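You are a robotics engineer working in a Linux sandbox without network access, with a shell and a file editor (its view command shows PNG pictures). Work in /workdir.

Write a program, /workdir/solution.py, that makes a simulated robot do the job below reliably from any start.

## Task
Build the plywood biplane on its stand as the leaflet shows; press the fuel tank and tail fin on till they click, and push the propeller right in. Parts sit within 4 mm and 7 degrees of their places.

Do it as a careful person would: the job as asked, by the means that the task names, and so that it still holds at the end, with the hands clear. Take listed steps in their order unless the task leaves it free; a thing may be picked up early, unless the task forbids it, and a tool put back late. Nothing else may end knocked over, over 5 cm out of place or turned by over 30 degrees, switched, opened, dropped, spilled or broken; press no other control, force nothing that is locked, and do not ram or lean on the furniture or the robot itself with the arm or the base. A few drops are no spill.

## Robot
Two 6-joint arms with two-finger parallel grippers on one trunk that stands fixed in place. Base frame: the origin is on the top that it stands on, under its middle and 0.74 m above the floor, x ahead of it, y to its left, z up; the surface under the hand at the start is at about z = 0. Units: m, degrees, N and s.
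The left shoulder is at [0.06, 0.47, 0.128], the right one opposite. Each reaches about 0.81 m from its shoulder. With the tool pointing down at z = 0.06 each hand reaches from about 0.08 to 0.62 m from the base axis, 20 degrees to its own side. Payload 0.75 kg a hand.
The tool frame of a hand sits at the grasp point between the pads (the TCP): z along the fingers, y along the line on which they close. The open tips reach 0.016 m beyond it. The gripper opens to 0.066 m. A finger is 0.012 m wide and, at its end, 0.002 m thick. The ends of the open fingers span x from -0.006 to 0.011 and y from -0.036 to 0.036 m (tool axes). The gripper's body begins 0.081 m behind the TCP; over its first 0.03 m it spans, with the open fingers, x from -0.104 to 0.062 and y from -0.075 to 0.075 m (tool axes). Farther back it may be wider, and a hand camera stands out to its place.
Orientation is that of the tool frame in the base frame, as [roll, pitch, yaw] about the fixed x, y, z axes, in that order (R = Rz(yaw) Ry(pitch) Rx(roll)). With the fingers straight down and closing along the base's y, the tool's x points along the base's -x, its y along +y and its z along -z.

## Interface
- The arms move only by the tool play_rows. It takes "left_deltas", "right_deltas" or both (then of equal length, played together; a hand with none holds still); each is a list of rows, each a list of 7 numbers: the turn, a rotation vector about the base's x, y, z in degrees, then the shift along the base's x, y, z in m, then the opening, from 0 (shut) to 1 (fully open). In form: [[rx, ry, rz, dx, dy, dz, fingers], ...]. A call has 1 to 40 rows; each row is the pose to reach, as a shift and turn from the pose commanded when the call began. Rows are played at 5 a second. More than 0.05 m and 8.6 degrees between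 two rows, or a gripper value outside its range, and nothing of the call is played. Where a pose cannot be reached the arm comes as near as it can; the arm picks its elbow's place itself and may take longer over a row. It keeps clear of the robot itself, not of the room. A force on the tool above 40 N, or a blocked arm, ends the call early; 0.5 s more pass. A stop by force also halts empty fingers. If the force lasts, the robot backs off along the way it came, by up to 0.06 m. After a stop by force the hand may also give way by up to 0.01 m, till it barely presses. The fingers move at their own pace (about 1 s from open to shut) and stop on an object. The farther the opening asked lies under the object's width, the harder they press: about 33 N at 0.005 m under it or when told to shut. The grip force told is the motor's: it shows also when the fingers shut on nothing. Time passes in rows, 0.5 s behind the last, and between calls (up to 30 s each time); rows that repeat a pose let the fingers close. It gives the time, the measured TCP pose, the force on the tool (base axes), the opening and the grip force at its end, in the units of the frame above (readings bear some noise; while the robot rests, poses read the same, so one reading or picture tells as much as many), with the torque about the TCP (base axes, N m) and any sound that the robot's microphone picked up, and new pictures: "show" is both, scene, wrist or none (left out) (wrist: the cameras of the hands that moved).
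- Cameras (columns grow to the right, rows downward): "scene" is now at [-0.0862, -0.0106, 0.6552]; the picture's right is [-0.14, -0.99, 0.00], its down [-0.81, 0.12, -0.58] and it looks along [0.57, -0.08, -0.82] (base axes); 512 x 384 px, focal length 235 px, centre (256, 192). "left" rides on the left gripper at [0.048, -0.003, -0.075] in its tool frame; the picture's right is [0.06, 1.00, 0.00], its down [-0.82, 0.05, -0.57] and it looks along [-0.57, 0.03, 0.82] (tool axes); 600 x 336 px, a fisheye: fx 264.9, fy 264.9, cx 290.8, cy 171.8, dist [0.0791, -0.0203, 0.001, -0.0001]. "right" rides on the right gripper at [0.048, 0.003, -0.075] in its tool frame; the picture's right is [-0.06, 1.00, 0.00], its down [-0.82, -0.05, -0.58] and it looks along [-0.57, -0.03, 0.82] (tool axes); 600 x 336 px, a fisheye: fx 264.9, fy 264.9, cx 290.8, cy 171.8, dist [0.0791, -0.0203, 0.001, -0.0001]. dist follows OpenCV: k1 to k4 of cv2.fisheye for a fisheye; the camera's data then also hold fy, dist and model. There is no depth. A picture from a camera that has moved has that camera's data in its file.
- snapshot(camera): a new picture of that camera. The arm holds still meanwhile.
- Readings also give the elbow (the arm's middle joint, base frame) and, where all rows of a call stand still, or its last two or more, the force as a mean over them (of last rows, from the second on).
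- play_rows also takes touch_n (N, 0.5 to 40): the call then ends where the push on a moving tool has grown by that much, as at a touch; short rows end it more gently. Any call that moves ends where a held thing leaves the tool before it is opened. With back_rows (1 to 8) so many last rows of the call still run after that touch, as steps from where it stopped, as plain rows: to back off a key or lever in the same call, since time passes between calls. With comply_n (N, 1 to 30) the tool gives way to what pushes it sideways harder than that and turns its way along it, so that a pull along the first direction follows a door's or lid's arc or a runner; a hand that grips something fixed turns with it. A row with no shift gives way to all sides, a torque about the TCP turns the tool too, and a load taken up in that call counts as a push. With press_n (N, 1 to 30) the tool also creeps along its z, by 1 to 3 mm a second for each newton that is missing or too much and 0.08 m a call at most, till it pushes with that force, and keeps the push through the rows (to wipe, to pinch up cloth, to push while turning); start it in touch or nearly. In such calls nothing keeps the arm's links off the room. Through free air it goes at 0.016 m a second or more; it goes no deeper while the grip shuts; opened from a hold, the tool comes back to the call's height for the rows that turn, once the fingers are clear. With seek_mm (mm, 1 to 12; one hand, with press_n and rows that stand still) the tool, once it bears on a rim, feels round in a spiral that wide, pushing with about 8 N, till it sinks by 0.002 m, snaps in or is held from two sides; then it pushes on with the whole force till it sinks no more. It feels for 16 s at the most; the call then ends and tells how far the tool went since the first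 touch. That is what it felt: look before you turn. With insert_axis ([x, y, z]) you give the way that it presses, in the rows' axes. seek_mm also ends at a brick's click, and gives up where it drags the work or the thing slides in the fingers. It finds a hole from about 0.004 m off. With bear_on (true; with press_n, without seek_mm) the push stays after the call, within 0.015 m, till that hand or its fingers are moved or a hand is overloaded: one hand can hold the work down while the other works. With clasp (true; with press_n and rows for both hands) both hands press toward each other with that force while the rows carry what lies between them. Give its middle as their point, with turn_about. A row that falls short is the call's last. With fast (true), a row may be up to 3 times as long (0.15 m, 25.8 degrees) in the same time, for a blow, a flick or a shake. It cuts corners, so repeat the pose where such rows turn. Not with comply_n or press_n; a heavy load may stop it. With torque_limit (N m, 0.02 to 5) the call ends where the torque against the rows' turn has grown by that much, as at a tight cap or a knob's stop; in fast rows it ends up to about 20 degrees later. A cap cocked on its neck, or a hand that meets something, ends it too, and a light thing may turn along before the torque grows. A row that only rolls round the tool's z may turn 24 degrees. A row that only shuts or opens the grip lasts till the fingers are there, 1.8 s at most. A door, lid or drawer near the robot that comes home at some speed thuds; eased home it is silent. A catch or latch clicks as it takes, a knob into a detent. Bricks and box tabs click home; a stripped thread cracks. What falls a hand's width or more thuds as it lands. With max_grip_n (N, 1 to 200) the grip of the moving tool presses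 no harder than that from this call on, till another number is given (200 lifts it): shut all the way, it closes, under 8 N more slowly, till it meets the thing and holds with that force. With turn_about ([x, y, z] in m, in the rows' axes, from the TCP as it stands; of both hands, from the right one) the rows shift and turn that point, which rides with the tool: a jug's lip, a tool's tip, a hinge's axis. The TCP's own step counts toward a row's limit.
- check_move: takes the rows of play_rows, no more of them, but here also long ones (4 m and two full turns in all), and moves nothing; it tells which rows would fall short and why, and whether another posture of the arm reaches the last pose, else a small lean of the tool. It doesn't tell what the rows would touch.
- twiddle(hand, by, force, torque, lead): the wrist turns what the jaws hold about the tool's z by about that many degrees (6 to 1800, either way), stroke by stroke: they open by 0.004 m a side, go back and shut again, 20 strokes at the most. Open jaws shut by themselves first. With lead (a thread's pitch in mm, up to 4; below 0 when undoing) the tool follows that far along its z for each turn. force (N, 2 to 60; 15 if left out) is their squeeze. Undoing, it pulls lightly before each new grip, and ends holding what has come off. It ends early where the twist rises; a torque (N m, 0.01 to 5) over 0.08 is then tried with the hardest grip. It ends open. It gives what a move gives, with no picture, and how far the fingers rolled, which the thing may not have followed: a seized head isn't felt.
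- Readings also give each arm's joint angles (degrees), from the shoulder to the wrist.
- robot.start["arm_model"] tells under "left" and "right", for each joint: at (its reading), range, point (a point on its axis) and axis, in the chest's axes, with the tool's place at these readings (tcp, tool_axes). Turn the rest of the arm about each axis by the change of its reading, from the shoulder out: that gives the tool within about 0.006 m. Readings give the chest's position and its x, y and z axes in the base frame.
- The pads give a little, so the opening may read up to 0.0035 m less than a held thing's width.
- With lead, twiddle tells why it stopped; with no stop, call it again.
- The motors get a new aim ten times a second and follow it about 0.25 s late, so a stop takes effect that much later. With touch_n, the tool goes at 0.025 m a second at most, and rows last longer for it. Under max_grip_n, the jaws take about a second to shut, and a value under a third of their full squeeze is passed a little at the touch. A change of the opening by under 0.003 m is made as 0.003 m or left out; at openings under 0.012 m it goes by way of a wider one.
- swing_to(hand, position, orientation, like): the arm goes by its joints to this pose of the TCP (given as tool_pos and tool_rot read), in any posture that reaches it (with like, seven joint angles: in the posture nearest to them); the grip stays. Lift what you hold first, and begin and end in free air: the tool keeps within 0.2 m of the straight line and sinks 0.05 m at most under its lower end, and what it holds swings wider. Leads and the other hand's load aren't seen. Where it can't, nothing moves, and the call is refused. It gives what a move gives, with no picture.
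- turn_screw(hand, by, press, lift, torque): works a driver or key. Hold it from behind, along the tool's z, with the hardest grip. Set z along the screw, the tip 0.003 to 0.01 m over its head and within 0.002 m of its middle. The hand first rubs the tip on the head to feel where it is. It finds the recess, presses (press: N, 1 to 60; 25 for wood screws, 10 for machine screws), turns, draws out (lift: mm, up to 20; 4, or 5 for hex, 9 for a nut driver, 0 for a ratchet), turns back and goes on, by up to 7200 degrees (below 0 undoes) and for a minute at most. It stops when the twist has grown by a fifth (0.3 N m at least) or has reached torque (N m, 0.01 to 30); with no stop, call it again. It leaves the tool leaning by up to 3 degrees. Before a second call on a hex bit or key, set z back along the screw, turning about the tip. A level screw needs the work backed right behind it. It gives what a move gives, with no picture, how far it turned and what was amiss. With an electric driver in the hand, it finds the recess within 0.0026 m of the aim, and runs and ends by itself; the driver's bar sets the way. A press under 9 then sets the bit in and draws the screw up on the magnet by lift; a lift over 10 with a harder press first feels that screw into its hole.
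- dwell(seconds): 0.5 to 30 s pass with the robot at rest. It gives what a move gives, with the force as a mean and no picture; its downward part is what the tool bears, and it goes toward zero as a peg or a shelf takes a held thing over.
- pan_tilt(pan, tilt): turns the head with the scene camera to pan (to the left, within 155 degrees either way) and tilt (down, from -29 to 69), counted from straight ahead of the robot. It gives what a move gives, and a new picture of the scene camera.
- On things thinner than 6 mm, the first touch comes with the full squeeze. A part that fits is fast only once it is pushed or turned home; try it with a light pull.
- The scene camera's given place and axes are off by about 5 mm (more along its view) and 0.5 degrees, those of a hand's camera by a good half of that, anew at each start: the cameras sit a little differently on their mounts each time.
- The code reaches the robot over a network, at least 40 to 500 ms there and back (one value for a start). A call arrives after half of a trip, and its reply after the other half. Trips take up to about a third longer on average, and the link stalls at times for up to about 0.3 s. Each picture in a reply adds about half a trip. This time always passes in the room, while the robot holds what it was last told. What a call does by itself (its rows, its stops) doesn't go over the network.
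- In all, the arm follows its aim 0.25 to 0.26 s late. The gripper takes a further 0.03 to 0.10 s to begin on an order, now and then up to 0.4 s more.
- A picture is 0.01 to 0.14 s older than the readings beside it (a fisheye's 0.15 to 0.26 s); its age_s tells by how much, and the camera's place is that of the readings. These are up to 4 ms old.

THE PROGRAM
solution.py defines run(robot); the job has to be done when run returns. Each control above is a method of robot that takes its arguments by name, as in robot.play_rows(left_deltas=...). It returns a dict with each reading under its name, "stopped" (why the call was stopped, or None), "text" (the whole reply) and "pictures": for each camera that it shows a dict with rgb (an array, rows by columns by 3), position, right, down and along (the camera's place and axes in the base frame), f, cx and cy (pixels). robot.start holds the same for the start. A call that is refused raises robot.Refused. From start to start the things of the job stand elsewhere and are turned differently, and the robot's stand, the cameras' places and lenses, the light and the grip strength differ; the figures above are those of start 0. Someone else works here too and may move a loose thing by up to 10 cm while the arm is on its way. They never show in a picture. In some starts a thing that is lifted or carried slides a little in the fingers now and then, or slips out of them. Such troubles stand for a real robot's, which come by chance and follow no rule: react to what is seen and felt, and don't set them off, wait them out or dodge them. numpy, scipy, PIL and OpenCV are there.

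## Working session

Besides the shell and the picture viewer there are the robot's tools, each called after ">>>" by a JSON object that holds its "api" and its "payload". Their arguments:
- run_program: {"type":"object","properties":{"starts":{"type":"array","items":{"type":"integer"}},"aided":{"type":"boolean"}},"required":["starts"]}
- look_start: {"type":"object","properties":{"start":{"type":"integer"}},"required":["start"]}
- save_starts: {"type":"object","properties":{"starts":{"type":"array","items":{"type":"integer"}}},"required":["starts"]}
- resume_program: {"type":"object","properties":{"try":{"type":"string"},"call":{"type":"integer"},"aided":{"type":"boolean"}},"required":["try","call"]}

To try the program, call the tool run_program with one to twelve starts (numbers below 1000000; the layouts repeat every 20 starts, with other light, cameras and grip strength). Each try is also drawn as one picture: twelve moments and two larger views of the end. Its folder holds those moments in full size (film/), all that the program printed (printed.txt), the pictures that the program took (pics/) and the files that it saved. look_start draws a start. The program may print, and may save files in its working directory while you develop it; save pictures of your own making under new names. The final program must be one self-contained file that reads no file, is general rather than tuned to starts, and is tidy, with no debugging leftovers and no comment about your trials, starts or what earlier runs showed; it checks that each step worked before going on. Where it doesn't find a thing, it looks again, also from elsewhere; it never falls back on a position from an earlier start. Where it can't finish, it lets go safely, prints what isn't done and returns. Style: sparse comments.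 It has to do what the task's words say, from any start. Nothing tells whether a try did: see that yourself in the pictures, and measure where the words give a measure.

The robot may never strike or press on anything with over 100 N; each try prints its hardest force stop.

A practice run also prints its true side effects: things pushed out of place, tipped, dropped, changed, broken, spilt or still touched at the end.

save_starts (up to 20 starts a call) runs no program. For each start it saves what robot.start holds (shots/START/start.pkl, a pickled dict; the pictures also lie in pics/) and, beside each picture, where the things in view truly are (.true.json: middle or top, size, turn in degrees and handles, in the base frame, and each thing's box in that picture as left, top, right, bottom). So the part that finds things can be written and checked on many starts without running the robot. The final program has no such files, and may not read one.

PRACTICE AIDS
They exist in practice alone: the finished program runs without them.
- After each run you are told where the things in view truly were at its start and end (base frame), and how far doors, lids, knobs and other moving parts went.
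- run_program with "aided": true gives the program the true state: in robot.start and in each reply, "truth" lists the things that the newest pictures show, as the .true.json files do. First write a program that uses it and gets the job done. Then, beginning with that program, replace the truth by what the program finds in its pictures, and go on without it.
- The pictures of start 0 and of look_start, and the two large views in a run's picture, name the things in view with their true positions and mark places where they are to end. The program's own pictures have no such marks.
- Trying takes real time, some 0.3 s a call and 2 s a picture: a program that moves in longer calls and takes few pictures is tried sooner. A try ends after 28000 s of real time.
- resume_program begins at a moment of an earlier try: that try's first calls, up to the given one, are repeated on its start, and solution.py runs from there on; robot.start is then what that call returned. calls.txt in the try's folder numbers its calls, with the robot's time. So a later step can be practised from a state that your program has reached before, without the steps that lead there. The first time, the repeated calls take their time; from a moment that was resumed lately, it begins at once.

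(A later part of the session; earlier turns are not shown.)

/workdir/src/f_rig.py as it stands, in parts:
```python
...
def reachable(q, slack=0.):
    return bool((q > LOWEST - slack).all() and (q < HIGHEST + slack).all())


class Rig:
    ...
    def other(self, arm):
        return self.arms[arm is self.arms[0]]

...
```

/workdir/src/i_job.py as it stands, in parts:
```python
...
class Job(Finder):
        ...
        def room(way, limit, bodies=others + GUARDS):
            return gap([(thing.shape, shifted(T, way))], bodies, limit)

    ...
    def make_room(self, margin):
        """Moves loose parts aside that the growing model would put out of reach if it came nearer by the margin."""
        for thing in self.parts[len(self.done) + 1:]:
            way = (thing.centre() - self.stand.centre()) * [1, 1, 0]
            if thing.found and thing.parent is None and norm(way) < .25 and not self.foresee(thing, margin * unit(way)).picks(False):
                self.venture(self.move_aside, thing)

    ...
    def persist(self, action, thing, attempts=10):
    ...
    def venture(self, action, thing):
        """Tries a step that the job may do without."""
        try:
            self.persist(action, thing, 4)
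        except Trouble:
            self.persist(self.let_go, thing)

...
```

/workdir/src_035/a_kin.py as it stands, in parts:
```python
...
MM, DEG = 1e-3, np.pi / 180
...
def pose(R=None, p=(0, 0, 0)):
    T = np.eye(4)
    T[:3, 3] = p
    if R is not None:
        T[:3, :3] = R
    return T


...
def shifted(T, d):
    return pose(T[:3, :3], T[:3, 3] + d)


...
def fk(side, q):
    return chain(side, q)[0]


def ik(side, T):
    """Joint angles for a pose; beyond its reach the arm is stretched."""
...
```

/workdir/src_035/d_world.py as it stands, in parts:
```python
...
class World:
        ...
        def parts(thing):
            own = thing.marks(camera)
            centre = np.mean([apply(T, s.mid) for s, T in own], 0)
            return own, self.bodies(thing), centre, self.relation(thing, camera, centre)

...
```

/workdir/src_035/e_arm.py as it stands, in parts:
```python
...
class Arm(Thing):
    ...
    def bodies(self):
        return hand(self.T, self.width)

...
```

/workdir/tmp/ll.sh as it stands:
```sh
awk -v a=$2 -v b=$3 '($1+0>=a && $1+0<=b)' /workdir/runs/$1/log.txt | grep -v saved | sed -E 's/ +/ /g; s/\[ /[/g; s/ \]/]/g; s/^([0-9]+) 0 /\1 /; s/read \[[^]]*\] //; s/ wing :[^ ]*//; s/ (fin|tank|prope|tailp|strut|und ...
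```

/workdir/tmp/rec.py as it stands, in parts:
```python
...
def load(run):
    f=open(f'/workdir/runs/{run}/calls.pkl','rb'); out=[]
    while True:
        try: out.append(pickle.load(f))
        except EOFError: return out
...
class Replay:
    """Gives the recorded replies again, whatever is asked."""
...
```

>>> {"api": "run_program", "payload": {"starts": [120,134,141,143,155,159,157,158,149,151,153,156]}}

```text
start 120: the program ran to its end; ended at 1192 s after 486 calls; force stops 0; side effects: none; picture: runs/036_start120/film.png
truly, at the start (base frame, m): biplane stand middle [0.252, -0.013, 0.041], turned 118.0 degrees; undercarriage middle [0.281, -0.161, 0.036], turned 176.0 degrees; lower wing middle [0.276, 0.263, 0.028], turned -91.0 degrees; fuselage middle [0.289, -0.547, 0.035], turned -94.0 degrees; wing strut middle [0.246, -0.377, 0.036], turned -93.0 degrees; wing strut middle [0.244, -0.415, 0.036], turned -93.0 degrees; upper wing middle [0.349, 0.262, 0.028], turned -91.0 degrees; tailplane middle [0.206, 0.336, 0.028], turned -91.0 degrees; propeller middle [0.258, -0.452, 0.043], turned -3.0 degrees; fuel tank middle [0.135, 0.202, 0.007], turned 89.0 degrees; tail fin middle [0.203, 0.177, 0.038], turned -1.0 degrees; biplane leaflet middle [0.534, -0.045, 0.133], turned -93.0 degrees; fuselage parts board middle [0.293, -0.363, 0.025], turned -93.0 degrees; wing parts board middle [0.281, 0.263, 0.013], turned -91.0 degrees
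truly, at the end (base frame, m): biplane stand middle [0.252, -0.019, 0.041], turned 116.0 degrees; undercarriage middle [0.275, -0.007, 0.043], turned 116.0 degrees; lower wing middle [0.275, -0.007, 0.063], turned -65.0 degrees; fuselage middle [0.249, -0.02, 0.101], turned 116.0 degrees; wing strut middle [0.242, 0.063, 0.092], turned -65.0 degrees; wing strut middle [0.308, -0.078, 0.092], turned -65.0 degrees; upper wing middle [0.275, -0.007, 0.121], turned -65.0 degrees; tailplane middle [0.188, -0.05, 0.095], turned 116.0 degrees; propeller middle [0.32, 0.015, 0.086], turned 117.0 degrees; fuel tank middle [0.275, -0.007, 0.131], turned -64.0 degrees; tail fin middle [0.187, -0.05, 0.12], turned 116.0 degrees; fuselage parts board middle [0.292, -0.364, 0.025], turned -94.0 degrees; wing parts board middle [0.281, 0.263, 0.013], turned -91.0 degrees; biplane leaflet middle [0.534, -0.045, 0.133], turned -93.0 degrees
done 10

start 134: the program ran to its end; ended at 1034 s after 427 calls; force stops 0; side effects: none; picture: runs/036_start134/film.png
truly, at the start (base frame, m): biplane stand middle [0.344, 0.059, 0.041], turned 41.0 degrees; undercarriage middle [0.303, -0.154, 0.04], turned -91.0 degrees; lower wing middle [0.339, 0.333, 0.028], turned -82.0 degrees; fuselage middle [0.402, -0.206, 0.051], turned 179.0 degrees; wing strut middle [0.304, -0.236, 0.036], turned -91.0 degrees; wing strut middle [0.303, -0.274, 0.036], turned -91.0 degrees; upper wing middle [0.411, 0.343, 0.028], turned -82.0 degrees; tailplane middle [0.258, 0.394, 0.028], turned -82.0 degrees; propeller middle [0.319, -0.311, 0.043], turned -1.0 degrees; fuel tank middle [0.178, 0.278, 0.007], turned 64.0 degrees; tail fin middle [0.175, 0.191, 0.006],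 turned 135.0 degrees; fuselage parts board middle [0.35, -0.221, 0.025], turned -91.0 degrees; wing parts board middle [0.343, 0.333, 0.013], turned -82.0 degrees; biplane leaflet middle [0.596, 0.09, 0.133], turned -83.0 degrees
truly, at the end (base frame, m): biplane stand middle [0.342, 0.055, 0.041], turned 42.0 degrees; undercarriage middle [0.359, 0.036, 0.043], turned -138.0 degrees; lower wing middle [0.359, 0.036, 0.063], turned -138.0 degrees; fuselage middle [0.34, 0.057, 0.101], turned 42.0 degrees; wing strut middle [0.417, 0.089, 0.092], turned 42.0 degrees; wing strut middle [0.301, -0.016, 0.092], turned -138.0 degrees; upper wing middle [0.359, 0.036, 0.121], turned -138.0 degrees; tailplane middle [0.294, 0.109, 0.095], turned 42.0 degrees; propeller middle [0.392, -0.001, 0.086], turned 43.0 degrees; fuel tank middle [0.359, 0.036, 0.131], turned 42.0 degrees; tail fin middle [0.293, 0.11, 0.12], turned 42.0 degrees; wing parts board middle [0.343, 0.333, 0.013], turned -82.0 degrees; fuselage parts board middle [0.349, -0.222, 0.025], turned -91.0 degrees; biplane leaflet middle [0.596, 0.09, 0.133], turned -83.0 degrees
done 10

start 141: the program ran to its end; ended at 1130 s after 474 calls; force stops 0; side effects: none; picture: runs/036_start141/film.png
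truly, at the start (base frame, m): biplane stand middle [0.328, 0.07, 0.041], turned -101.0 degrees; undercarriage middle [0.294, -0.165, 0.04], turned -83.0 degrees; lower wing middle [0.33, 0.356, 0.028], turned -94.0 degrees; fuselage middle [0.167, -0.164, 0.035], turned -166.0 degrees; wing strut middle [0.307, -0.246, 0.036], turned -83.0 degrees; wing strut middle [0.312, -0.284, 0.036], turned -83.0 degrees; upper wing middle [0.403, 0.35, 0.028], turned -94.0 degrees; tailplane middle [0.265, 0.433, 0.028], turned -94.0 degrees; propeller middle [0.333, -0.318, 0.043], turned 7.0 degrees; fuel tank middle [0.194, 0.308, 0.007], turned 14.0 degrees; tail fin middle [0.17, 0.223, 0.006], turned -116.0 degrees; fuselage parts board middle [0.351, -0.224, 0.025], turned -83.0 degrees; biplane leaflet middle [0.602, 0.048, 0.133], turned -93.0 degrees; wing parts board middle [0.335, 0.355, 0.013], turned -94.0 degrees
truly, at the end (base frame, m): biplane stand middle [0.326, 0.067, 0.041], turned -100.0 degrees; undercarriage middle [0.3, 0.072, 0.043], turned -100.0 degrees; lower wing middle [0.3, 0.072, 0.063], turned -99.0 degrees; fuselage middle [0.328, 0.067, 0.101], turned -100.0 degrees; wing strut middle [0.288, -0.005, 0.092], turned -99.0 degrees; wing strut middle [0.312, 0.149, 0.092], turned -98.0 degrees; upper wing middle [0.3, 0.072, 0.121], turned -99.0 degrees; tailplane middle [0.396, 0.056, 0.095], turned -100.0 degrees; propeller middle [0.251, 0.081, 0.086], turned -99.0 degrees; fuel tank middle [0.3, 0.072, 0.131], turned 80.0 degrees; tail fin middle [0.397, 0.055, 0.12], turned -100.0 degrees; wing parts board middle [0.335, 0.355, 0.013], turned -94.0 degrees; fuselage parts board middle [0.35, -0.225, 0.025], turned -83.0 degrees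; biplane leaflet middle [0.602, 0.048, 0.133], turned -93.0 degrees
done 10

start 143: the program ran to its end; ended at 1201 s after 457 calls; force stops 0; side effects: none; picture: runs/036_start143/film.png
truly, at the start (base frame, m): biplane stand middle [0.305, 0.044, 0.041], turned 93.0 degrees; undercarriage middle [0.153, -0.343, 0.036], turned 90.0 degrees; lower wing middle [0.27, 0.344, 0.028], turned -108.0 degrees; fuselage middle [0.14, -0.102, 0.035], turned 177.0 degrees; wing strut middle [0.24, -0.277, 0.036], turned -91.0 degrees; wing strut middle [0.24, -0.315, 0.036], turned -91.0 degrees; upper wing middle [0.339, 0.322, 0.028], turned -108.0 degrees; tailplane middle [0.224, 0.435, 0.028], turned -108.0 degrees; propeller middle [0.256, -0.351, 0.043], turned -1.0 degrees; fuel tank middle [0.157, 0.367, 0.007], turned 52.0 degrees; tail fin middle [0.21, 0.198, 0.006], turned 143.0 degrees; wing parts board middle [0.274, 0.343, 0.013], turned -108.0 degrees; biplane leaflet middle [0.546, 0.076, 0.133], turned -92.0 degrees; fuselage parts board middle [0.287, -0.261, 0.025], turned -91.0 degrees
truly, at the end (base frame, m): biplane stand middle [0.303, 0.041, 0.041], turned 92.0 degrees; lower wing middle [0.329, 0.042, 0.063], turned 92.0 degrees; fuselage middle [0.301, 0.041, 0.101], turned 93.0 degrees; wing strut middle [0.327, 0.12, 0.092], turned 92.0 degrees; wing strut middle [0.331, -0.036, 0.092], turned -89.0 degrees; upper wing middle [0.329, 0.042, 0.121], turned -89.0 degrees; tailplane middle [0.232, 0.037, 0.095], turned 93.0 degrees; propeller middle [0.379, 0.045, 0.086], turned 93.0 degrees; fuel tank middle [0.329, 0.042, 0.131], turned -87.0 degrees; tail fin middle [0.231, 0.037, 0.12], turned 93.0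 degrees; wing parts board middle [0.274, 0.343, 0.013], turned -108.0 degrees; fuselage parts board middle [0.285, -0.261, 0.025], turned -91.0 degrees; biplane leaflet middle [0.546, 0.076, 0.133], turned -92.0 degrees
done 10

start 155: the program ran to its end; ended at 1090 s after 519 calls; force stops 0; side effects: none; picture: runs/036_start155/film.png
truly, at the start (base frame, m): biplane stand middle [0.286, -0.029, 0.041], turned -94.0 degrees; undercarriage middle [0.249, -0.239, 0.04], turned -98.0 degrees; lower wing middle [0.264, 0.243, 0.028], turned -84.0 degrees; fuselage middle [0.34, -0.303, 0.051], turned 172.0 degrees; wing strut middle [0.239, -0.321, 0.036], turned -98.0 degrees; wing strut middle [0.233, -0.358, 0.036], turned -98.0 degrees; upper wing middle [0.336, 0.25, 0.028], turned -84.0 degrees; tailplane middle [0.186, 0.307, 0.028], turned -84.0 degrees; propeller middle [0.244, -0.397, 0.043], turned -8.0 degrees; fuel tank middle [0.159, 0.171, 0.018], turned 98.0 degrees; tail fin middle [0.261, 0.086, 0.006], turned -31.0 degrees; biplane leaflet middle [0.539, 0.001, 0.133], turned -96.0 degrees; wing parts board middle [0.268, 0.243, 0.013], turned -84.0 degrees; fuselage parts board middle [0.287, -0.311, 0.025], turned -98.0 degrees
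truly, at the end (base frame, m): biplane stand middle [0.286, -0.032, 0.041], turned -93.0 degrees; undercarriage middle [0.26, -0.031, 0.043], turned -93.0 degrees; lower wing middle [0.26, -0.031, 0.063], turned -94.0 degrees; fuselage middle [0.288, -0.032, 0.101], turned -93.0 degrees; wing strut middle [0.254, -0.108, 0.092], turned -94.0 degrees; wing strut middle [0.266, 0.047, 0.092], turned -94.0 degrees; upper wing middle [0.26, -0.03, 0.121], turned -94.0 degrees; tailplane middle [0.356, -0.035, 0.095], turned -93.0 degrees; propeller middle [0.21, -0.028, 0.086], turned -93.0 degrees; fuel tank middle [0.26, -0.03, 0.131], turned -93.0 degrees; tail fin middle [0.358, -0.035, 0.12], turned -93.0 degrees; fuselage parts board middle [0.286, -0.312, 0.025], turned -98.0 degrees; wing parts board middle [0.269, 0.243, 0.013], turned -84.0 degrees; biplane leaflet middle [0.539, 0.001, 0.133], turned -96.0 degrees
done 10

start 159: the program ran to its end; ended at 1082 s after 484 calls; force stops 0; side effects: none; picture: runs/036_start159/film.png
truly, at the start (base frame, m): biplane stand middle [0.278, -0.049, 0.041], turned 89.0 degrees; undercarriage middle [0.116, -0.16, 0.036], turned 63.0 degrees; lower wing middle [0.27, 0.259, 0.028], turned -58.0 degrees; fuselage middle [0.177, -0.342, 0.035], turned -178.0 degrees; wing strut middle [0.29, -0.36, 0.036], turned -88.0 degrees; wing strut middle [0.291, -0.398, 0.036], turned -88.0 degrees; upper wing middle [0.332, 0.297, 0.028], turned -58.0 degrees; tailplane middle [0.172, 0.282, 0.028], turned -58.0 degrees; propeller middle [0.308, -0.434, 0.043], turned 2.0 degrees; fuel tank middle [0.214, 0.152, 0.016], turned 87.0 degrees; tail fin middle [0.208, 0.118, 0.006], turned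 121.0 degrees; fuselage parts board middle [0.336, -0.343, 0.025], turned -88.0 degrees; wing parts board middle [0.274, 0.261, 0.013], turned -58.0 degrees; biplane leaflet middle [0.616, -0.034, 0.133], turned -88.0 degrees
truly, at the end (base frame, m): biplane stand middle [0.279, -0.052, 0.041], turned 87.0 degrees; lower wing middle [0.305, -0.053, 0.063], turned 89.0 degrees; fuselage middle [0.277, -0.052, 0.101], turned 89.0 degrees; wing strut middle [0.307, 0.025, 0.092], turned -91.0 degrees; wing strut middle [0.303, -0.131, 0.092], turned -91.0 degrees; upper wing middle [0.305, -0.053, 0.121], turned -91.0 degrees; tailplane middle [0.208, -0.051, 0.095], turned 89.0 degrees; propeller middle [0.355, -0.054, 0.086], turned 88.0 degrees; fuel tank middle [0.305, -0.053, 0.131], turned 89.0 degrees; tail fin middle [0.207, -0.051, 0.12], turned 89.0 degrees; fuselage parts board middle [0.335, -0.343, 0.025], turned -88.0 degrees; wing parts board middle [0.274, 0.261, 0.013], turned -58.0 degrees; biplane leaflet middle [0.616, -0.034, 0.133], turned -88.0 degrees
done 10

start 157: the program ran to its end; ended at 1004 s after 431 calls; force stops 0; side effects: none; picture: runs/036_start157/film.png
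truly, at the start (base frame, m): biplane stand middle [0.285, 0.077, 0.041], turned 89.0 degrees; undercarriage middle [0.311, -0.128, 0.04], turned -88.0 degrees; lower wing middle [0.328, 0.439, 0.028], turned -90.0 degrees; fuselage middle [0.413, -0.175, 0.051], turned -178.0 degrees; wing strut middle [0.316, -0.21, 0.036], turned -88.0 degrees; wing strut middle [0.317, -0.248, 0.036], turned -88.0 degrees; upper wing middle [0.401, 0.439, 0.028], turned -90.0 degrees; tailplane middle [0.258, 0.512, 0.028], turned -90.0 degrees; propeller middle [0.335, -0.284, 0.043], turned 2.0 degrees; fuel tank middle [0.192, 0.434, 0.007], turned -107.0 degrees; tail fin middle [0.153, 0.268, 0.006], turned -55.0 degrees; fuselage parts board middle [0.361, -0.192, 0.025], turned -88.0 degrees; biplane leaflet middle [0.606, 0.045, 0.133], turned -89.0 degrees; wing parts board middle [0.333, 0.439, 0.013], turned -90.0 degrees
truly, at the end (base frame, m): biplane stand middle [0.283, 0.073, 0.041], turned 88.0 degrees; undercarriage middle [0.309, 0.072, 0.043], turned -93.0 degrees; lower wing middle [0.309, 0.073, 0.063], turned -93.0 degrees; fuselage middle [0.28, 0.073, 0.101], turned 88.0 degrees; wing strut middle [0.313, 0.15, 0.092], turned 87.0 degrees; wing strut middle [0.304, -0.005, 0.092], turned -94.0 degrees; upper wing middle [0.308, 0.072, 0.121], turned -94.0 degrees; tailplane middle [0.212, 0.076, 0.095], turned 88.0 degrees; propeller middle [0.358, 0.071, 0.086], turned 88.0 degrees; fuel tank middle [0.309, 0.072, 0.131], turned 88.0 degrees; tail fin middle [0.21, 0.076, 0.12], turned 88.0 degrees; wing parts board middle [0.333, 0.439, 0.013], turned -90.0 degrees; fuselage parts board middle [0.359, -0.193, 0.025], turned -88.0 degrees;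 biplane leaflet middle [0.606, 0.045, 0.133], turned -89.0 degrees
done 10

start 158: the program ran to its end; ended at 975 s after 441 calls; force stops 0; side effects: none; picture: runs/036_start158/film.png
truly, at the start (base frame, m): biplane stand middle [0.297, 0.077, 0.041], turned -100.0 degrees; undercarriage middle [0.363, -0.335, 0.036], turned 172.0 degrees; lower wing middle [0.334, 0.433, 0.028], turned -79.0 degrees; fuselage middle [0.446, 0.17, 0.035], turned 3.0 degrees; wing strut middle [0.304, -0.181, 0.036], turned -92.0 degrees; wing strut middle [0.303, -0.219, 0.036], turned -92.0 degrees; upper wing middle [0.406, 0.447, 0.028], turned -79.0 degrees; tailplane middle [0.251, 0.491, 0.028], turned -79.0 degrees; propeller middle [0.318, -0.256, 0.043], turned -2.0 degrees; fuel tank middle [0.292, 0.261, 0.007], turned 53.0 degrees; tail fin middle [0.253, 0.191, 0.006], turned -174.0 degrees; fuselage parts board middle [0.351, -0.167, 0.025], turned -92.0 degrees; wing parts board middle [0.339, 0.434, 0.013], turned -79.0 degrees; biplane leaflet middle [0.604, 0.146, 0.133], turned -93.0 degrees
truly, at the end (base frame, m): biplane stand middle [0.293, 0.07, 0.041], turned -99.0 degrees; undercarriage middle [0.267, 0.074, 0.043], turned -99.0 degrees; lower wing middle [0.267, 0.073, 0.063], turned -98.0 degrees; fuselage middle [0.295, 0.069, 0.101], turned -99.0 degrees; wing strut middle [0.256, -0.004, 0.092], turned -98.0 degrees; wing strut middle [0.278, 0.151, 0.092], turned -98.0 degrees; upper wing middle [0.267, 0.073, 0.121], turned -98.0 degrees; tailplane middle [0.363, 0.059, 0.095], turned -98.0 degrees; propeller middle [0.218, 0.081, 0.086], turned -99.0 degrees; fuel tank middle [0.267, 0.073, 0.131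], turned 82.0 degrees; tail fin middle [0.365, 0.059, 0.12], turned -99.0 degrees; wing parts board middle [0.339, 0.434, 0.013], turned -79.0 degrees; fuselage parts board middle [0.35, -0.168, 0.025], turned -92.0 degrees; biplane leaflet middle [0.604, 0.146, 0.133], turned -93.0 degrees
done 10

start 149: the program ran to its end; ended at 604 s after 280 calls; force stops 0; side effects: plane upper is still touched; picture: runs/036_start149/film.png
truly, at the start (base frame, m): biplane stand middle [0.295, -0.093, 0.041], turned -166.0 degrees; undercarriage middle [0.28, -0.281, 0.04], turned -93.0 degrees; lower wing middle [0.274, 0.274, 0.028], turned -66.0 degrees; fuselage middle [0.377, -0.336, 0.051], turned 177.0 degrees; wing strut middle [0.278, -0.363, 0.036], turned -93.0 degrees; wing strut middle [0.276, -0.401, 0.036], turned -93.0 degrees; upper wing middle [0.34, 0.304, 0.028], turned -66.0 degrees; tailplane middle [0.179, 0.311, 0.028], turned -66.0 degrees; propeller middle [0.29, -0.438, 0.043], turned -3.0 degrees; fuel tank middle [0.359, 0.067, 0.007], turned 67.0 degrees; tail fin middle [0.242, 0.053, 0.006], turned 68.0 degrees; fuselage parts board middle [0.325, -0.349, 0.025], turned -93.0 degrees; biplane leaflet middle [0.59, -0.081, 0.133], turned -86.0 degrees; wing parts board middle [0.278, 0.276, 0.013], turned -66.0 degrees
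truly, at the end (base frame, m): biplane stand middle [0.294, -0.094, 0.041], turned -166.0 degrees; undercarriage middle [0.288, -0.069, 0.043], turned 14.0 degrees; lower wing middle [0.288, -0.069, 0.063], turned -166.0 degrees; fuselage middle [0.295, -0.097, 0.101], turned -165.0 degrees; wing strut middle [0.212, -0.088, 0.092], turned 14.0 degrees; wing strut middle [0.364, -0.051, 0.092], turned -166.0 degrees; upper wing middle [0.34, -0.32, 0.227], turned -179.0 degrees; tailplane middle [0.179, 0.311, 0.028], turned -66.0 degrees; propeller middle [0.29, -0.438, 0.043], turned -3.0 degrees; fuel tank middle [0.359, 0.067, 0.007], turned 67.0 degrees; tail fin middle [0.242, 0.053, 0.006], turned 68.0 degrees; fuselage parts board middle [0.324, -0.349, 0.025], turned -93.0 degrees; wing parts board middle [0.278, 0.276, 0.013], turned -66.0 degrees; biplane leaflet middle [0.59, -0.081, 0.133], turned -86.0 degrees
elf.fit, thing)
    ~~~~~~~~~~~~^^^^^^^^^^^^^^^^^
  File "/workdir/src/i_job.py", line 554, in persist
    raise Trouble('giving up on the %s' % thing.name)
a_kin.Trouble: giving up on the upper wing

done 5

start 151: the program ran to its end; ended at 1127 s after 471 calls; force stops 0; side effects: none; picture: runs/036_start151/film.png
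truly, at the start (base frame, m): biplane stand middle [0.25, -0.059, 0.041], turned 41.0 degrees; undercarriage middle [0.237, -0.274, 0.04], turned -89.0 degrees; lower wing middle [0.278, 0.279, 0.028], turned -89.0 degrees; fuselage middle [0.122, -0.28, 0.035], turned -22.0 degrees; wing strut middle [0.241, -0.356, 0.036], turned -89.0 degrees; wing strut middle [0.241, -0.394, 0.036], turned -89.0 degrees; upper wing middle [0.351, 0.28, 0.028], turned -89.0 degrees; tailplane middle [0.206, 0.35, 0.028], turned -89.0 degrees; propeller middle [0.258, -0.43, 0.043], turned 1.0 degrees; fuel tank middle [0.11, 0.3, 0.007], turned -13.0 degrees; tail fin middle [0.133, 0.154, 0.006], turned -50.0 degrees; biplane leaflet middle [0.52, -0.042, 0.133], turned -86.0 degrees; wing parts board middle [0.283, 0.279, 0.013], turned -89.0 degrees; fuselage parts board middle [0.286, -0.339, 0.025], turned -89.0 degrees
truly, at the end (base frame, m): biplane stand middle [0.249, -0.058, 0.041], turned 41.0 degrees; undercarriage middle [0.266, -0.078, 0.043], turned 42.0 degrees; lower wing middle [0.266, -0.078, 0.063], turned 43.0 degrees; fuselage middle [0.248, -0.056, 0.101], turned 42.0 degrees; wing strut middle [0.323, -0.024, 0.092], turned 43.0 degrees; wing strut middle [0.21, -0.131, 0.092], turned -136.0 degrees; upper wing middle [0.266, -0.078, 0.121], turned 43.0 degrees; tailplane middle [0.202, -0.005, 0.095], turned 42.0 degrees; propeller middle [0.3, -0.115, 0.086], turned 43.0 degrees; fuel tank middle [0.267, -0.078, 0.131], turned -139.0 degrees; tail fin middle [0.201, -0.004, 0.12], turned 42.0 degrees; fuselage parts board middle [0.286, -0.34, 0.025], turned -89.0 degrees; wing parts board middle [0.283, 0.279, 0.013], turned -89.0 degrees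; biplane leaflet middle [0.52, -0.042, 0.133], turned -86.0 degrees
done 10

start 153: the program ran to its end; ended at 1186 s after 487 calls; force stops 0; side effects: none; picture: runs/036_start153/film.png
truly, at the start (base frame, m): biplane stand middle [0.297, -0.028, 0.041], turned 56.0 degrees; undercarriage middle [0.091, -0.233, 0.036], turned -2.0 degrees; lower wing middle [0.275, 0.259, 0.028], turned -84.0 degrees; fuselage middle [0.295, -0.169, 0.035], turned 88.0 degrees; wing strut middle [0.258, -0.365, 0.036], turned -85.0 degrees; wing strut middle [0.262, -0.403, 0.036], turned -85.0 degrees; upper wing middle [0.347, 0.266, 0.028], turned -84.0 degrees; tailplane middle [0.197, 0.323, 0.028], turned -84.0 degrees; propeller middle [0.281, -0.438, 0.043], turned 5.0 degrees; fuel tank middle [0.131, 0.131, 0.007], turned -84.0 degrees; tail fin middle [0.276, 0.114, 0.006], turned 35.0 degrees; wing parts board middle [0.28, 0.259, 0.013], turned -84.0 degrees; biplane leaflet middle [0.562, -0.054, 0.133], turned -92.0 degrees; fuselage parts board middle [0.303, -0.345, 0.025], turned -85.0 degrees
truly, at the end (base frame, m): biplane stand middle [0.297, -0.027, 0.041], turned 56.0 degrees; undercarriage middle [0.319, -0.041, 0.043], turned -124.0 degrees; lower wing middle [0.319, -0.041, 0.063], turned -123.0 degrees; fuselage middle [0.295, -0.026, 0.101], turned 57.0 degrees; wing strut middle [0.362, 0.024, 0.092], turned -124.0 degrees; wing strut middle [0.276, -0.106, 0.092], turned -123.0 degrees; upper wing middle [0.319, -0.041, 0.121], turned -124.0 degrees; tailplane middle [0.238, 0.012, 0.095], turned 56.0 degrees; propeller middle [0.36, -0.069, 0.086], turned 58.0 degrees; fuel tank middle [0.319, -0.042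, 0.131], turned -124.0 degrees; tail fin middle [0.237, 0.013, 0.12], turned 57.0 degrees; fuselage parts board middle [0.302, -0.345, 0.025], turned -85.0 degrees; wing parts board middle [0.28, 0.264, 0.013], turned -84.0 degrees; biplane leaflet middle [0.569, -0.055, 0.133], turned -91.0 degrees
done 10

start 156: the program ran to its end; ended at 1270 s after 570 calls; force stops 0; side effects: none; picture: runs/036_start156/film.png
truly, at the start (base frame, m): biplane stand middle [0.324, 0.061, 0.041], turned -117.0 degrees; undercarriage middle [0.277, -0.122, 0.04], turned -94.0 degrees; lower wing middle [0.297, 0.391, 0.028], turned -79.0 degrees; fuselage middle [0.373, -0.179, 0.051], turned 176.0 degrees; wing strut middle [0.273, -0.204, 0.036], turned -94.0 degrees; wing strut middle [0.271, -0.242, 0.036], turned -94.0 degrees; upper wing middle [0.369, 0.405, 0.028], turned -79.0 degrees; tailplane middle [0.214, 0.448, 0.028], turned -79.0 degrees; propeller middle [0.284, -0.279, 0.043], turned -4.0 degrees; fuel tank middle [0.232, 0.356, 0.023], turned 11.0 degrees; tail fin middle [0.283, 0.232, 0.006], turned -81.0 degrees; fuselage parts board middle [0.32, -0.191, 0.025], turned -94.0 degrees; wing parts board middle [0.302, 0.392, 0.013], turned -79.0 degrees; biplane leaflet middle [0.602, 0.09, 0.133], turned -88.0 degrees
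truly, at the end (base frame, m): biplane stand middle [0.323, 0.057, 0.041], turned -116.0 degrees; undercarriage middle [0.3, 0.069, 0.043], turned -116.0 degrees; lower wing middle [0.3, 0.069, 0.063], turned -115.0 degrees; fuselage middle [0.325, 0.057, 0.101], turned -116.0 degrees; wing strut middle [0.267, -0.002, 0.092], turned 65.0 degrees; wing strut middle [0.333, 0.14, 0.092], turned -115.0 degrees; upper wing middle [0.3, 0.069, 0.121], turned -115.0 degrees; tailplane middle [0.387, 0.027, 0.095], turned -116.0 degrees; propeller middle [0.255, 0.091, 0.086], turned -116.0 degrees; fuel tank middle [0.3, 0.069, 0.131], turned -117.0 degrees; tail fin middle [0.388, 0.026, 0.12], turned -116.0 degrees; wing parts board middle [0.302, 0.392, 0.013], turned -79.0 degrees; fuselage parts board middle [0.32, -0.19, 0.025], turned -93.0 degrees; biplane leaflet middle [0.602, 0.09, 0.133], turned -88.0 degrees
done 10
```

```bash
cd /workdir; W=170 bash tmp/ll.sh 036_start149 205 300 | grep -v 'File\|^    ' | head -70; for r in runs/036_*; do [ $r = runs/036_start149 ] && continue; echo "== $r"; grep -E 'TROUBLE| > |!!' $r/log.txt | grep -v 'heard.*\(snap\|click\)' | awk '$1>45' | grep -v '!!.*left the tool' | cut -c1-130; done
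```

```text
206 look *stand:0.98/51 fusel:1.00/44 *lower:0.98/74 *strut:0.94/166 upper:0.84/84
206 stage [-2.6 -2.6 14. 1. 0. 0. 0.] seen [-3.4 2.2 37.] rot [1.2 -1.6 0.4] S [294.5 -95.2]
208 look *stand:0.98/58 fusel:1.00/39 *lower:0.97/80 *strut:0.95/166 upper:0.81/77
208 stage [-2.6 -2.6 14. 1. 0. 0. 0.] seen [-2.8 -4.4 15.4] rot [0.8 -1.8 0.1] S [294.4 -95.2]
210 look *stand:1.00/62 fusel:1.00/37 *lower:0.99/63 *strut:0.95/166 upper:0.71/69
210 stage [-2.6 -2.6 4. 1. 0. 0. 0.] seen [-1.3 -0.8 3.4] rot [1.6 -2.4 -0.1] S [294.4 -95.2]
212 look *stand:0.99/63 fusel:1.00/34 *lower:1.00/64 *strut:0.96/166 upper:0.71/68
212 stage [-2.6 -2.6 4. 1. 0. 0. 0.] seen [-1.3 -3.3 2.3] rot [1. -2.3 0.1] S [294.4 -95.2]
214 look *stand:0.98/63 fusel:1.00/34 *lower:1.00/65 *strut:0.95/166 upper:0.73/69
214 stage [-2.6 -2.6 4. 1. 0. 0. 0.] seen [-1.8 -2.9 2.3] rot [1.1 -2.3 0.] S [294.5 -95.2]
217 look *stand:0.99/67 fusel:1.00/37 *lower:0.98/55 *strut:0.91/153 upper:0.68/59
217 stage [0.6 0.6 -2.5 1. 0.2 0.2 -2.] seen [0.2 -0.5 -5.] rot [1.8 -1. 0.8] S [294.4 -95.3]
219 look *stand:0.99/70 fusel:1.00/45 *lower:0.99/67 *strut:0.91/147 upper:0.73/47
219 stage [0.1 -0.2 -5.5 0. 0.1 0.1 -2.] seen [-0.5 0.1 -7.] rot [-0.3 1.7 0.4] S [294.3 -95.4]
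223 look *stand:0.98/60 fusel:1.00/54 *lower:0.98/52 *strut:0.79/109 upper:0.85/46
223 DONE strut [-0.2 0.4 -0.6 -0. -0.2 -0.3] clicks 0
227 look stand:0.88/87 fusel:0.92/117 *lower:0.88/153 fusel:0.91/201 *strut:0.95/65
227 misfit strut [0.2 0.1 0.4 0.2]
227 audit strut [-0.2 -0.6 0.1 0.6 -0.4 -0.1]
227 audit strut [-0.4 0.4 -0.7 0.1 -0.7 -0.4]
229 look *upper:0.72/238
229 plan upper wing 5.3 [('left', 48, [25.0, 0.0, 5.0], [-0.7, 0.0, -0.7]), ('right', 48, [0.0, 0.0, 3.0], [0.3, 0.0, -1.0])]
232 look *upper:0.70/232
234 look *upper:0.75/258
238 487 took upper wing w 46.8 [0.7 -0. 2.5 0.2 -0.3 -0.]
240 look *upper:0.92/259
240 plan upper wing 4.4 [('left', 48, [26.0, -0.0, 8.0], [-0.7, 0.0, -0.7]), ('right', 48, [0.0, 0.0, 3.0], [0.3, 0.0, -1.0])]
242 look *stand:0.94/68 *upper:0.87/257
245 look *stand:0.89/65 lower:0.83/38 fusel:0.91/129 *upper:0.92/188
247 look *stand:0.89/56 lower:0.81/34 fusel:0.91/95 *upper:0.87/223
251 522 took upper wing w 46.8 [-0.3 -0. -0.2 0.2 0.1 0.1]
254 528 TROUBLE no free way for the left arm
254 528 > recover upper wing
256 534 > look_over
256 534 TROUBLE no free way for the left arm
256 534 > recover upper wing
259 542 > look_over
259 542 TROUBLE no free way for the left arm
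259 542 > recover upper wing
262 550 > look_over
262 550 TROUBLE no free way for the left arm
262 550 > recover upper wing
264 555 > look_over
264 555 TROUBLE no free way for the left arm
264 555 > recover upper wing
265 558 > look_over
265 558 TROUBLE no free way for the left arm
265 558 > recover upper wing
266 560 > look_over
266 560 TROUBLE no free way for the left arm
266 560 > recover upper wing
267 563 > look_over
267 563 TROUBLE no free way for the left arm
267 563 > recover upper wing
268 565 > look_over
268 565 TROUBLE no free way for the left arm
268 565 > recover upper wing
269 568 > look_over
269 568 TROUBLE no free way for the left arm
269 568 TROUBLE giving up on the upper wing
269 568 Traceback (most recent call last):
269 568 > recover upper wing
270 571 > look_over
270 571 TROUBLE no free way for the left arm
270 571 > recover upper wing
271 574 > look_over
271 574 TROUBLE no free way for the left arm
271 574 > recover upper wing
272 576 > look_over
272 576 TROUBLE no free way for the left arm
== runs/036_start120
191 0  > withdraw strut 
206 0  > withdraw strut 
221 0  > withdraw strut 
236 0  > withdraw strut 
252 612  > withdraw strut STUCK
== runs/036_start134
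94 0  > withdraw lower wing 
220 522  TROUBLE a move ended early: stopped in row 9 (left hand): the held thing left the tool; the commanded pose is now the mea
220 522  > recover upper wing
221 524  > search upper wing
229 0  > drag upper wing
229 0  > drag upper wing
365 0  > press fin (12, 19, 26)
== runs/036_start141
228 523  TROUBLE a move ended early: stopped in row 7 (left hand): the held thing left the tool; the commanded pose is now the mea
228 523  > recover upper wing
229 525  > search upper wing
374 0  > press fin (12, 19, 26)
449 0  > reseat
== runs/036_start143
250 0  > drag tank
408 0  > withdraw propeller 
421 0  > withdraw propeller 
== runs/036_start151
378 0  > withdraw propeller 
447 0  > centre_tail
== runs/036_start153
53 0  > search tank
60 0  > search fin
74 0  TROUBLE the undercarriage is not where it should be
74 0  > recover undercarriage
79 0  > search undercarriage
120 0  > move_aside fin
123 0  > drag fin
153 0  > put_down left
== runs/036_start155
67 0  > move_aside fin
82 0  > put_down left
304 611  TROUBLE no free way for the left arm
304 611  > recover tailplane
498 0  > centre_tail
== runs/036_start156
89 0  > withdraw lower wing 
195 0  TROUBLE the strut has turned in the fingers
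195 0  > recover strut
197 412  > look_over
283 0  TROUBLE the tank is not where it should be
283 0  > recover tank
287 0  > search tank
320 0  > withdraw tank 
342 0  TROUBLE the tank is not where it should be
342 0  > recover tank
418 0  > move_aside fin
418 0  > put_down left
== runs/036_start157
261 0  > withdraw tank 
320 716  TROUBLE no free way for the left arm
320 716  > recover fin
325 728  TROUBLE no free way for the left arm
325 728  > recover fin
== runs/036_start158
80 0  > move_aside fin
93 0  > put_down left
== runs/036_start159
46 0  > search fin
183 0  > withdraw strut 
```

```bash
cd /workdir; export OMP_NUM_THREADS=1; cat > tmp/t45.py <<'E'
# replays a run from state k and pickles the job at each failed route
import sys,os,pickle; sys.path[:0]=['/workdir/src','/workdir/tmp']
from i_job import *
from rec import *
run,k=sys.argv[1],int(sys.argv[2])
R=Replay(run); n0,job=pickle.load(open(f'/workdir/runs/{run}/state_{k}.pkl','rb')); job.rig.robot=R; R.n=n0
for t in job.world.things: t.shape=SHAPES.get(t.name)
f=Rig.route; cnt=[0]
def route(rig,arm,goal):
    try: return f(rig,arm,goal)
    except Trouble:
        rig.robot=None; pickle.dump((job,arm.side,goal),open(f'/workdir/tmp/cases/route_{run}_{R.n}.pkl','wb')); rig.robot=R; print('failed at',R.n); cnt[0]+=1
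        if cnt[0]>2: raise End
        raise
Rig.route=route
try:
    if k in(4,5):
        job.venture(job.level,job.fuselage)
        for s in job.struts[:k-3]: job.persist(job.audit,s)
    job.done=list(job.done); 
    t=job.parts[k]
    if t is job.upper_wing: job.make_room(0)
    t.clicks=job.rig.clicks; job.persist(job.fit,t)
except End as e: print('end',e,R.n)
E
python3 tmp/t45.py 036_start149 5 & python3 tmp/t45.py 036_start155 7; python3 tmp/t45.py 036_start157 8; wait; ls tmp/cases/route*
```

```text
failed at 304
no free way for the left arm
failed at 254
no free way for the left arm
failed at 256
no free way for the left arm
failed at 259
end  259
failed at 320
no free way for the left arm
failed at 325
no free way for the left arm
tmp/cases/route_036_start149_254.pkl
tmp/cases/route_036_start149_256.pkl
tmp/cases/route_036_start149_259.pkl
tmp/cases/route_036_start155_304.pkl
tmp/cases/route_036_start157_320.pkl
tmp/cases/route_036_start157_325.pkl
```

```bash
cd /workdir; export OMP_NUM_THREADS=1; cat > tmp/t46.py <<'E'
import sys,os,pickle,glob,time; sys.path[:0]=[sys.argv[1],'/workdir/tmp']
from i_job import *
np.set_printoptions(precision=1,suppress=True,linewidth=170)
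for f in sorted(glob.glob('/workdir/tmp/cases/route*')):
    job,side,goal=pickle.load(open(f,'rb')); rig=job.rig; arm=rig.arms[side=='right']; o=rig.other(arm)
    for t in job.world.things: t.shape=SHAPES.get(t.name)
    obst=rig.world.bodies(arm,arm.held); q=arm.q+arm.bias
    print(f[-16:],'held',arm.held and arm.held.name,'q',q/DEG,'goal',goal/DEG,'other',o.q/DEG)
    load=arm.held and (arm.held.shape,arm.held.T)
    rm=lambda q:round(1e3*rig.room(arm,q,obst,.03,load=load,partner=o.q),1)
    print('   room',rm(q),rm(goal),'pos',arm.pose()[:3,3]*1e3,'z',arm.pose()[:3,2],'other',o.pose()[:3,3]*1e3,'boldness',rig.boldness)
    for up,back in [(.03,0),(0,.04),(.07,0),(.12,0)]:
        m=ik(side,shifted(fk(side,q)@pose(p=-back*Z),up*Z)); print('    ',up,back,reachable(m),m/DEG,[rm(q+(m-q)*u) for u in np.linspace(0,1,7)])
    t=time.time()
    try: print('   path',len(rig.route(arm,goal)),time.time()-t)
    except Trouble as e: print('   ',e,time.time()-t)
E
python3 tmp/t46.py /workdir/src_035 | grep -v '^     ' | grep -v '^   room'| cut -c1-60;  python3 tmp/t46.py /workdir/src; grep -n "^LOWEST\|^HIGHEST" src/a_kin.py
```

```text
start149_254.pkl held None q [-113.6   -3.7  146.4   81.7   
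    no free way for the left arm 0.9968554973602295
start149_256.pkl held None q [-113.7   -3.8  146.4   82.1   
    no free way for the left arm 1.0617871284484863
start149_259.pkl held None q [-123.4   -7.2  145.4   73.9   
    no free way for the left arm 0.8540101051330566
start155_304.pkl held None q [-30.8 -17.1 133.8 -13.6  71.3 
   path 54 0.15810179710388184
start157_320.pkl held None q [-43.2 -22.6 143.3 -17.2  60.8 
   path 28 1.1826603412628174
start157_325.pkl held None q [-42.6 -22.8 143.5 -17.3  61.2 
   path 28 0.06453323364257812
start149_254.pkl held None q [-113.6   -3.7  146.4   81.7   69.3   63. ] goal [-28.  -8.  97.  -0.  91. -28.] other [ 84.6  44.2  44.9 -19.5  74.6 125. ]
   room 19.6 30.0 pos [132.  173.  120.2] z [ 0.8 -0.5 -0.4] other [189.3 122.8 119.4] boldness 0.0
     0.03 0 True [-113.6   -9.6  144.3   78.9   70.6   71.4] [np.float64(19.6), np.float64(23.4), np.float64(26.4), np.float64(24.5), np.float64(21.4), np.float64(18.1), np.float64(16.2)]
     0 0.04 True [-123.3   -6.9  145.7   73.5   76.1   65.6] [np.float64(19.6), np.float64(24.1), np.float64(28.3), 30.0, 30.0, 30.0, np.float64(29.5)]
     0.07 0 True [-113.6  -16.   140.5   75.6   72.9   81.8] [np.float64(19.6), np.float64(24.9), np.float64(19.2), np.float64(11.9), np.float64(-26.5), np.float64(-64.7), np.float64(-102.5)]
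     0.12 0 True [-113.6  -21.5  134.3   72.4   76.1   93.5] [np.float64(19.6), np.float64(19.9), np.float64(8.2), np.float64(-40.5), np.float64(-95.8), np.float64(-150.2), np.float64(-203.7)]
    no free way for the left arm 0.9727659225463867
start149_256.pkl held None q [-113.7   -3.8  146.4   82.1   69.3   63.2] goal [-28.  -8.  97.  -0.  91. -28.] other [ 84.4  45.6  35.3 -19.   83.1 122.2]
   room -2.6 30.0 pos [131.2 171.7 121.5] z [ 0.8 -0.5 -0.4] other [190.1 121.  155.5] boldness 0.0
     0.03 0 True [-113.7   -9.7  144.3   79.2   70.6   71.6] [np.float64(-2.6), np.float64(-0.8), np.float64(3.1), np.float64(7.4), np.float64(10.3), np.float64(14.1), np.float64(14.6)]
     0 0.04 True [-123.4   -7.   145.7   73.9   76.1   65.8] [np.float64(-2.6), np.float64(-0.1), np.float64(4.8), np.float64(8.4), np.float64(12.2), np.float64(16.1), np.float64(19.9)]
     0.07 0 True [-113.7  -16.   140.5   75.9   72.8   82. ] [np.float64(-2.6), np.float64(4.7), np.float64(13.1), np.float64(10.2), np.float64(-28.0), np.float64(-66.0), np.float64(-103.7)]
     0.12 0 True [-113.7  -21.6  134.3   72.8   75.9   93.8] [np.float64(-2.6), np.float64(11.4), np.float64(13.7), np.float64(-41.9), np.float64(-96.8), np.float64(-151.0), np.float64(-204.3)]
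    no free way for the left arm 0.9886605739593506
start149_259.pkl held None q [-123.4   -7.2  145.4   73.9   76.5   65.7] goal [-28.  -8.  97.  -0.  91. -28.] other [ 84.4  51.6  17.  -19.2  95.2 118.5]
   room -2.7 30.0 pos [ 98.9 189.8 138.8] z [ 0.8 -0.5 -0.4] other [189.7 118.7 190. ] boldness 0.0
     0.03 0 True [-123.4  -12.6  142.9   72.3   78.8   73.4] [np.float64(-2.7), np.float64(1.0), np.float64(5.3), np.float64(9.6), np.float64(11.5), np.float64(-2.6), np.float64(-17.9)]
     0 0.04 False [-132.9   -9.   143.4   66.8   83.9   67. ] [np.float64(-2.7), np.float64(1.6), np.float64(6.4), np.float64(9.4), np.float64(14.9), np.float64(21.6), np.float64(28.4)]
     0.07 0 True [-123.4  -18.2  138.6   70.7   81.9   82.9] [np.float64(-2.7), np.float64(7.0), np.float64(11.1), np.float64(-20.2), np.float64(-51.4), np.float64(-82.2), np.float64(-112.8)]
     0.12 0 True [-123.4  -22.9  132.    69.5   85.8   93.6] [np.float64(-2.7), np.float64(13.6), np.float64(-15.9), np.float64(-60.4), np.float64(-104.4), np.float64(-147.7), np.float64(-190.4)]
    no free way for the left arm 0.7761557102203369
start155_304.pkl held None q [-30.8 -17.1 133.8 -13.6  71.3 124.5] goal [-60.5  -9.4 129.8   6.3  73.6  21.3] other [28.2 -8.1 97.  -0.5 91.1 31.1]
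   room 18.7 29.7 pos [218.9 323.3 104.6] z [-0.2 -0.1 -1. ] other [ 339.4 -320.6  239.4] boldness 0.0
     0.03 0 True [-30.8 -19.7 129.7 -13.2  77.7 122.9] [np.float64(18.7), np.float64(14.3), np.float64(9.9), np.float64(5.5), np.float64(1.1), np.float64(-3.3), np.float64(-7.6)]
     0 0.04 True [-28.7 -19.3 127.6 -12.8  79.8 124.5] [np.float64(18.7), np.float64(16.9), np.float64(15.2), np.float64(13.6), np.float64(12.1), np.float64(10.7), np.float64(9.4)]
     0.07 0 True [-30.8 -22.  123.7 -12.9  85.8 121. ] [np.float64(18.7), np.float64(10.4), np.float64(2.2), np.float64(-6.0), np.float64(-14.2), np.float64(-22.3), np.float64(-30.4)]
     0.12 0 True [-30.8 -23.1 115.  -12.9  95.4 118.8] [np.float64(18.7), np.float64(8.4), np.float64(-1.7), np.float64(-11.9), np.float64(-21.9), np.float64(-31.9), np.float64(-41.8)]
    no free way for the left arm 0.806891679763794
start157_320.pkl held None q [-43.2 -22.6 143.3 -17.2  60.8 100.5] goal [-58.5  16.3 113.6  -6.2  89.5  -0.6] other [28.6 -8.1 96.9 -2.9 90.9 26.7]
   room 30.0 5.3 pos [167.7 298.2  81.4] z [-0.2 -0.2 -1. ] other [ 339.4 -321.1  240.9] boldness 0.0
     0.03 0 True [-43.2 -25.9 139.4 -16.1  67.8  98.1] [30.0, 30.0, 30.0, 30.0, 30.0, 30.0, 30.0]
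     0 0.04 True [-40.2 -26.6 138.1 -15.8  70.5 100.4] [30.0, 30.0, 30.0, 30.0, 30.0, 30.0, 30.0]
     0.07 0 True [-43.2 -28.9 133.4 -15.4  76.4  95.6] [30.0, 30.0, 30.0, 30.0, 30.0, 30.0, 30.0]
     0.12 0 True [-43.2 -30.6 124.8 -15.   86.3  92.9] [30.0, 30.0, 30.0, 30.0, 30.0, 30.0, 30.0]
    no free way for the left arm 3.102278709411621
start157_325.pkl held None q [-42.6 -22.8 143.5 -17.3  61.2 101.1] goal [-58.4  16.1 113.8  -6.3  89.4  -0.7] other [28.6 -8.1 96.9 -2.9 90.9 26.7]
   room 30.0 5.4 pos [167.6 300.   81.6] z [-0.2 -0.2 -1. ] other [ 339.4 -321.1  240.9] boldness 0.0
     0.03 0 True [-42.6 -26.1 139.5 -16.3  68.2  98.8] [30.0, 30.0, 30.0, 30.0, 30.0, 30.0, 30.0]
     0 0.04 True [-39.6 -26.7 138.2 -16.   70.8 101.1] [30.0, 30.0, 30.0, 30.0, 30.0, 30.0, 30.0]
     0.07 0 True [-42.6 -29.1 133.5 -15.6  76.8  96.2] [30.0, 30.0, 30.0, 30.0, 30.0, 30.0, 30.0]
     0.12 0 True [-42.6 -30.8 125.  -15.2  86.7  93.5] [30.0, 30.0, 30.0, 30.0, 30.0, 30.0, 30.0]
    no free way for the left arm 3.1721904277801514
100:LOWEST, HIGHEST = np.array([-130, -75, 21, -165, 10, -165]) * DEG, np.array([130, 66, 160, 165, 120, 165]) * DEG
```

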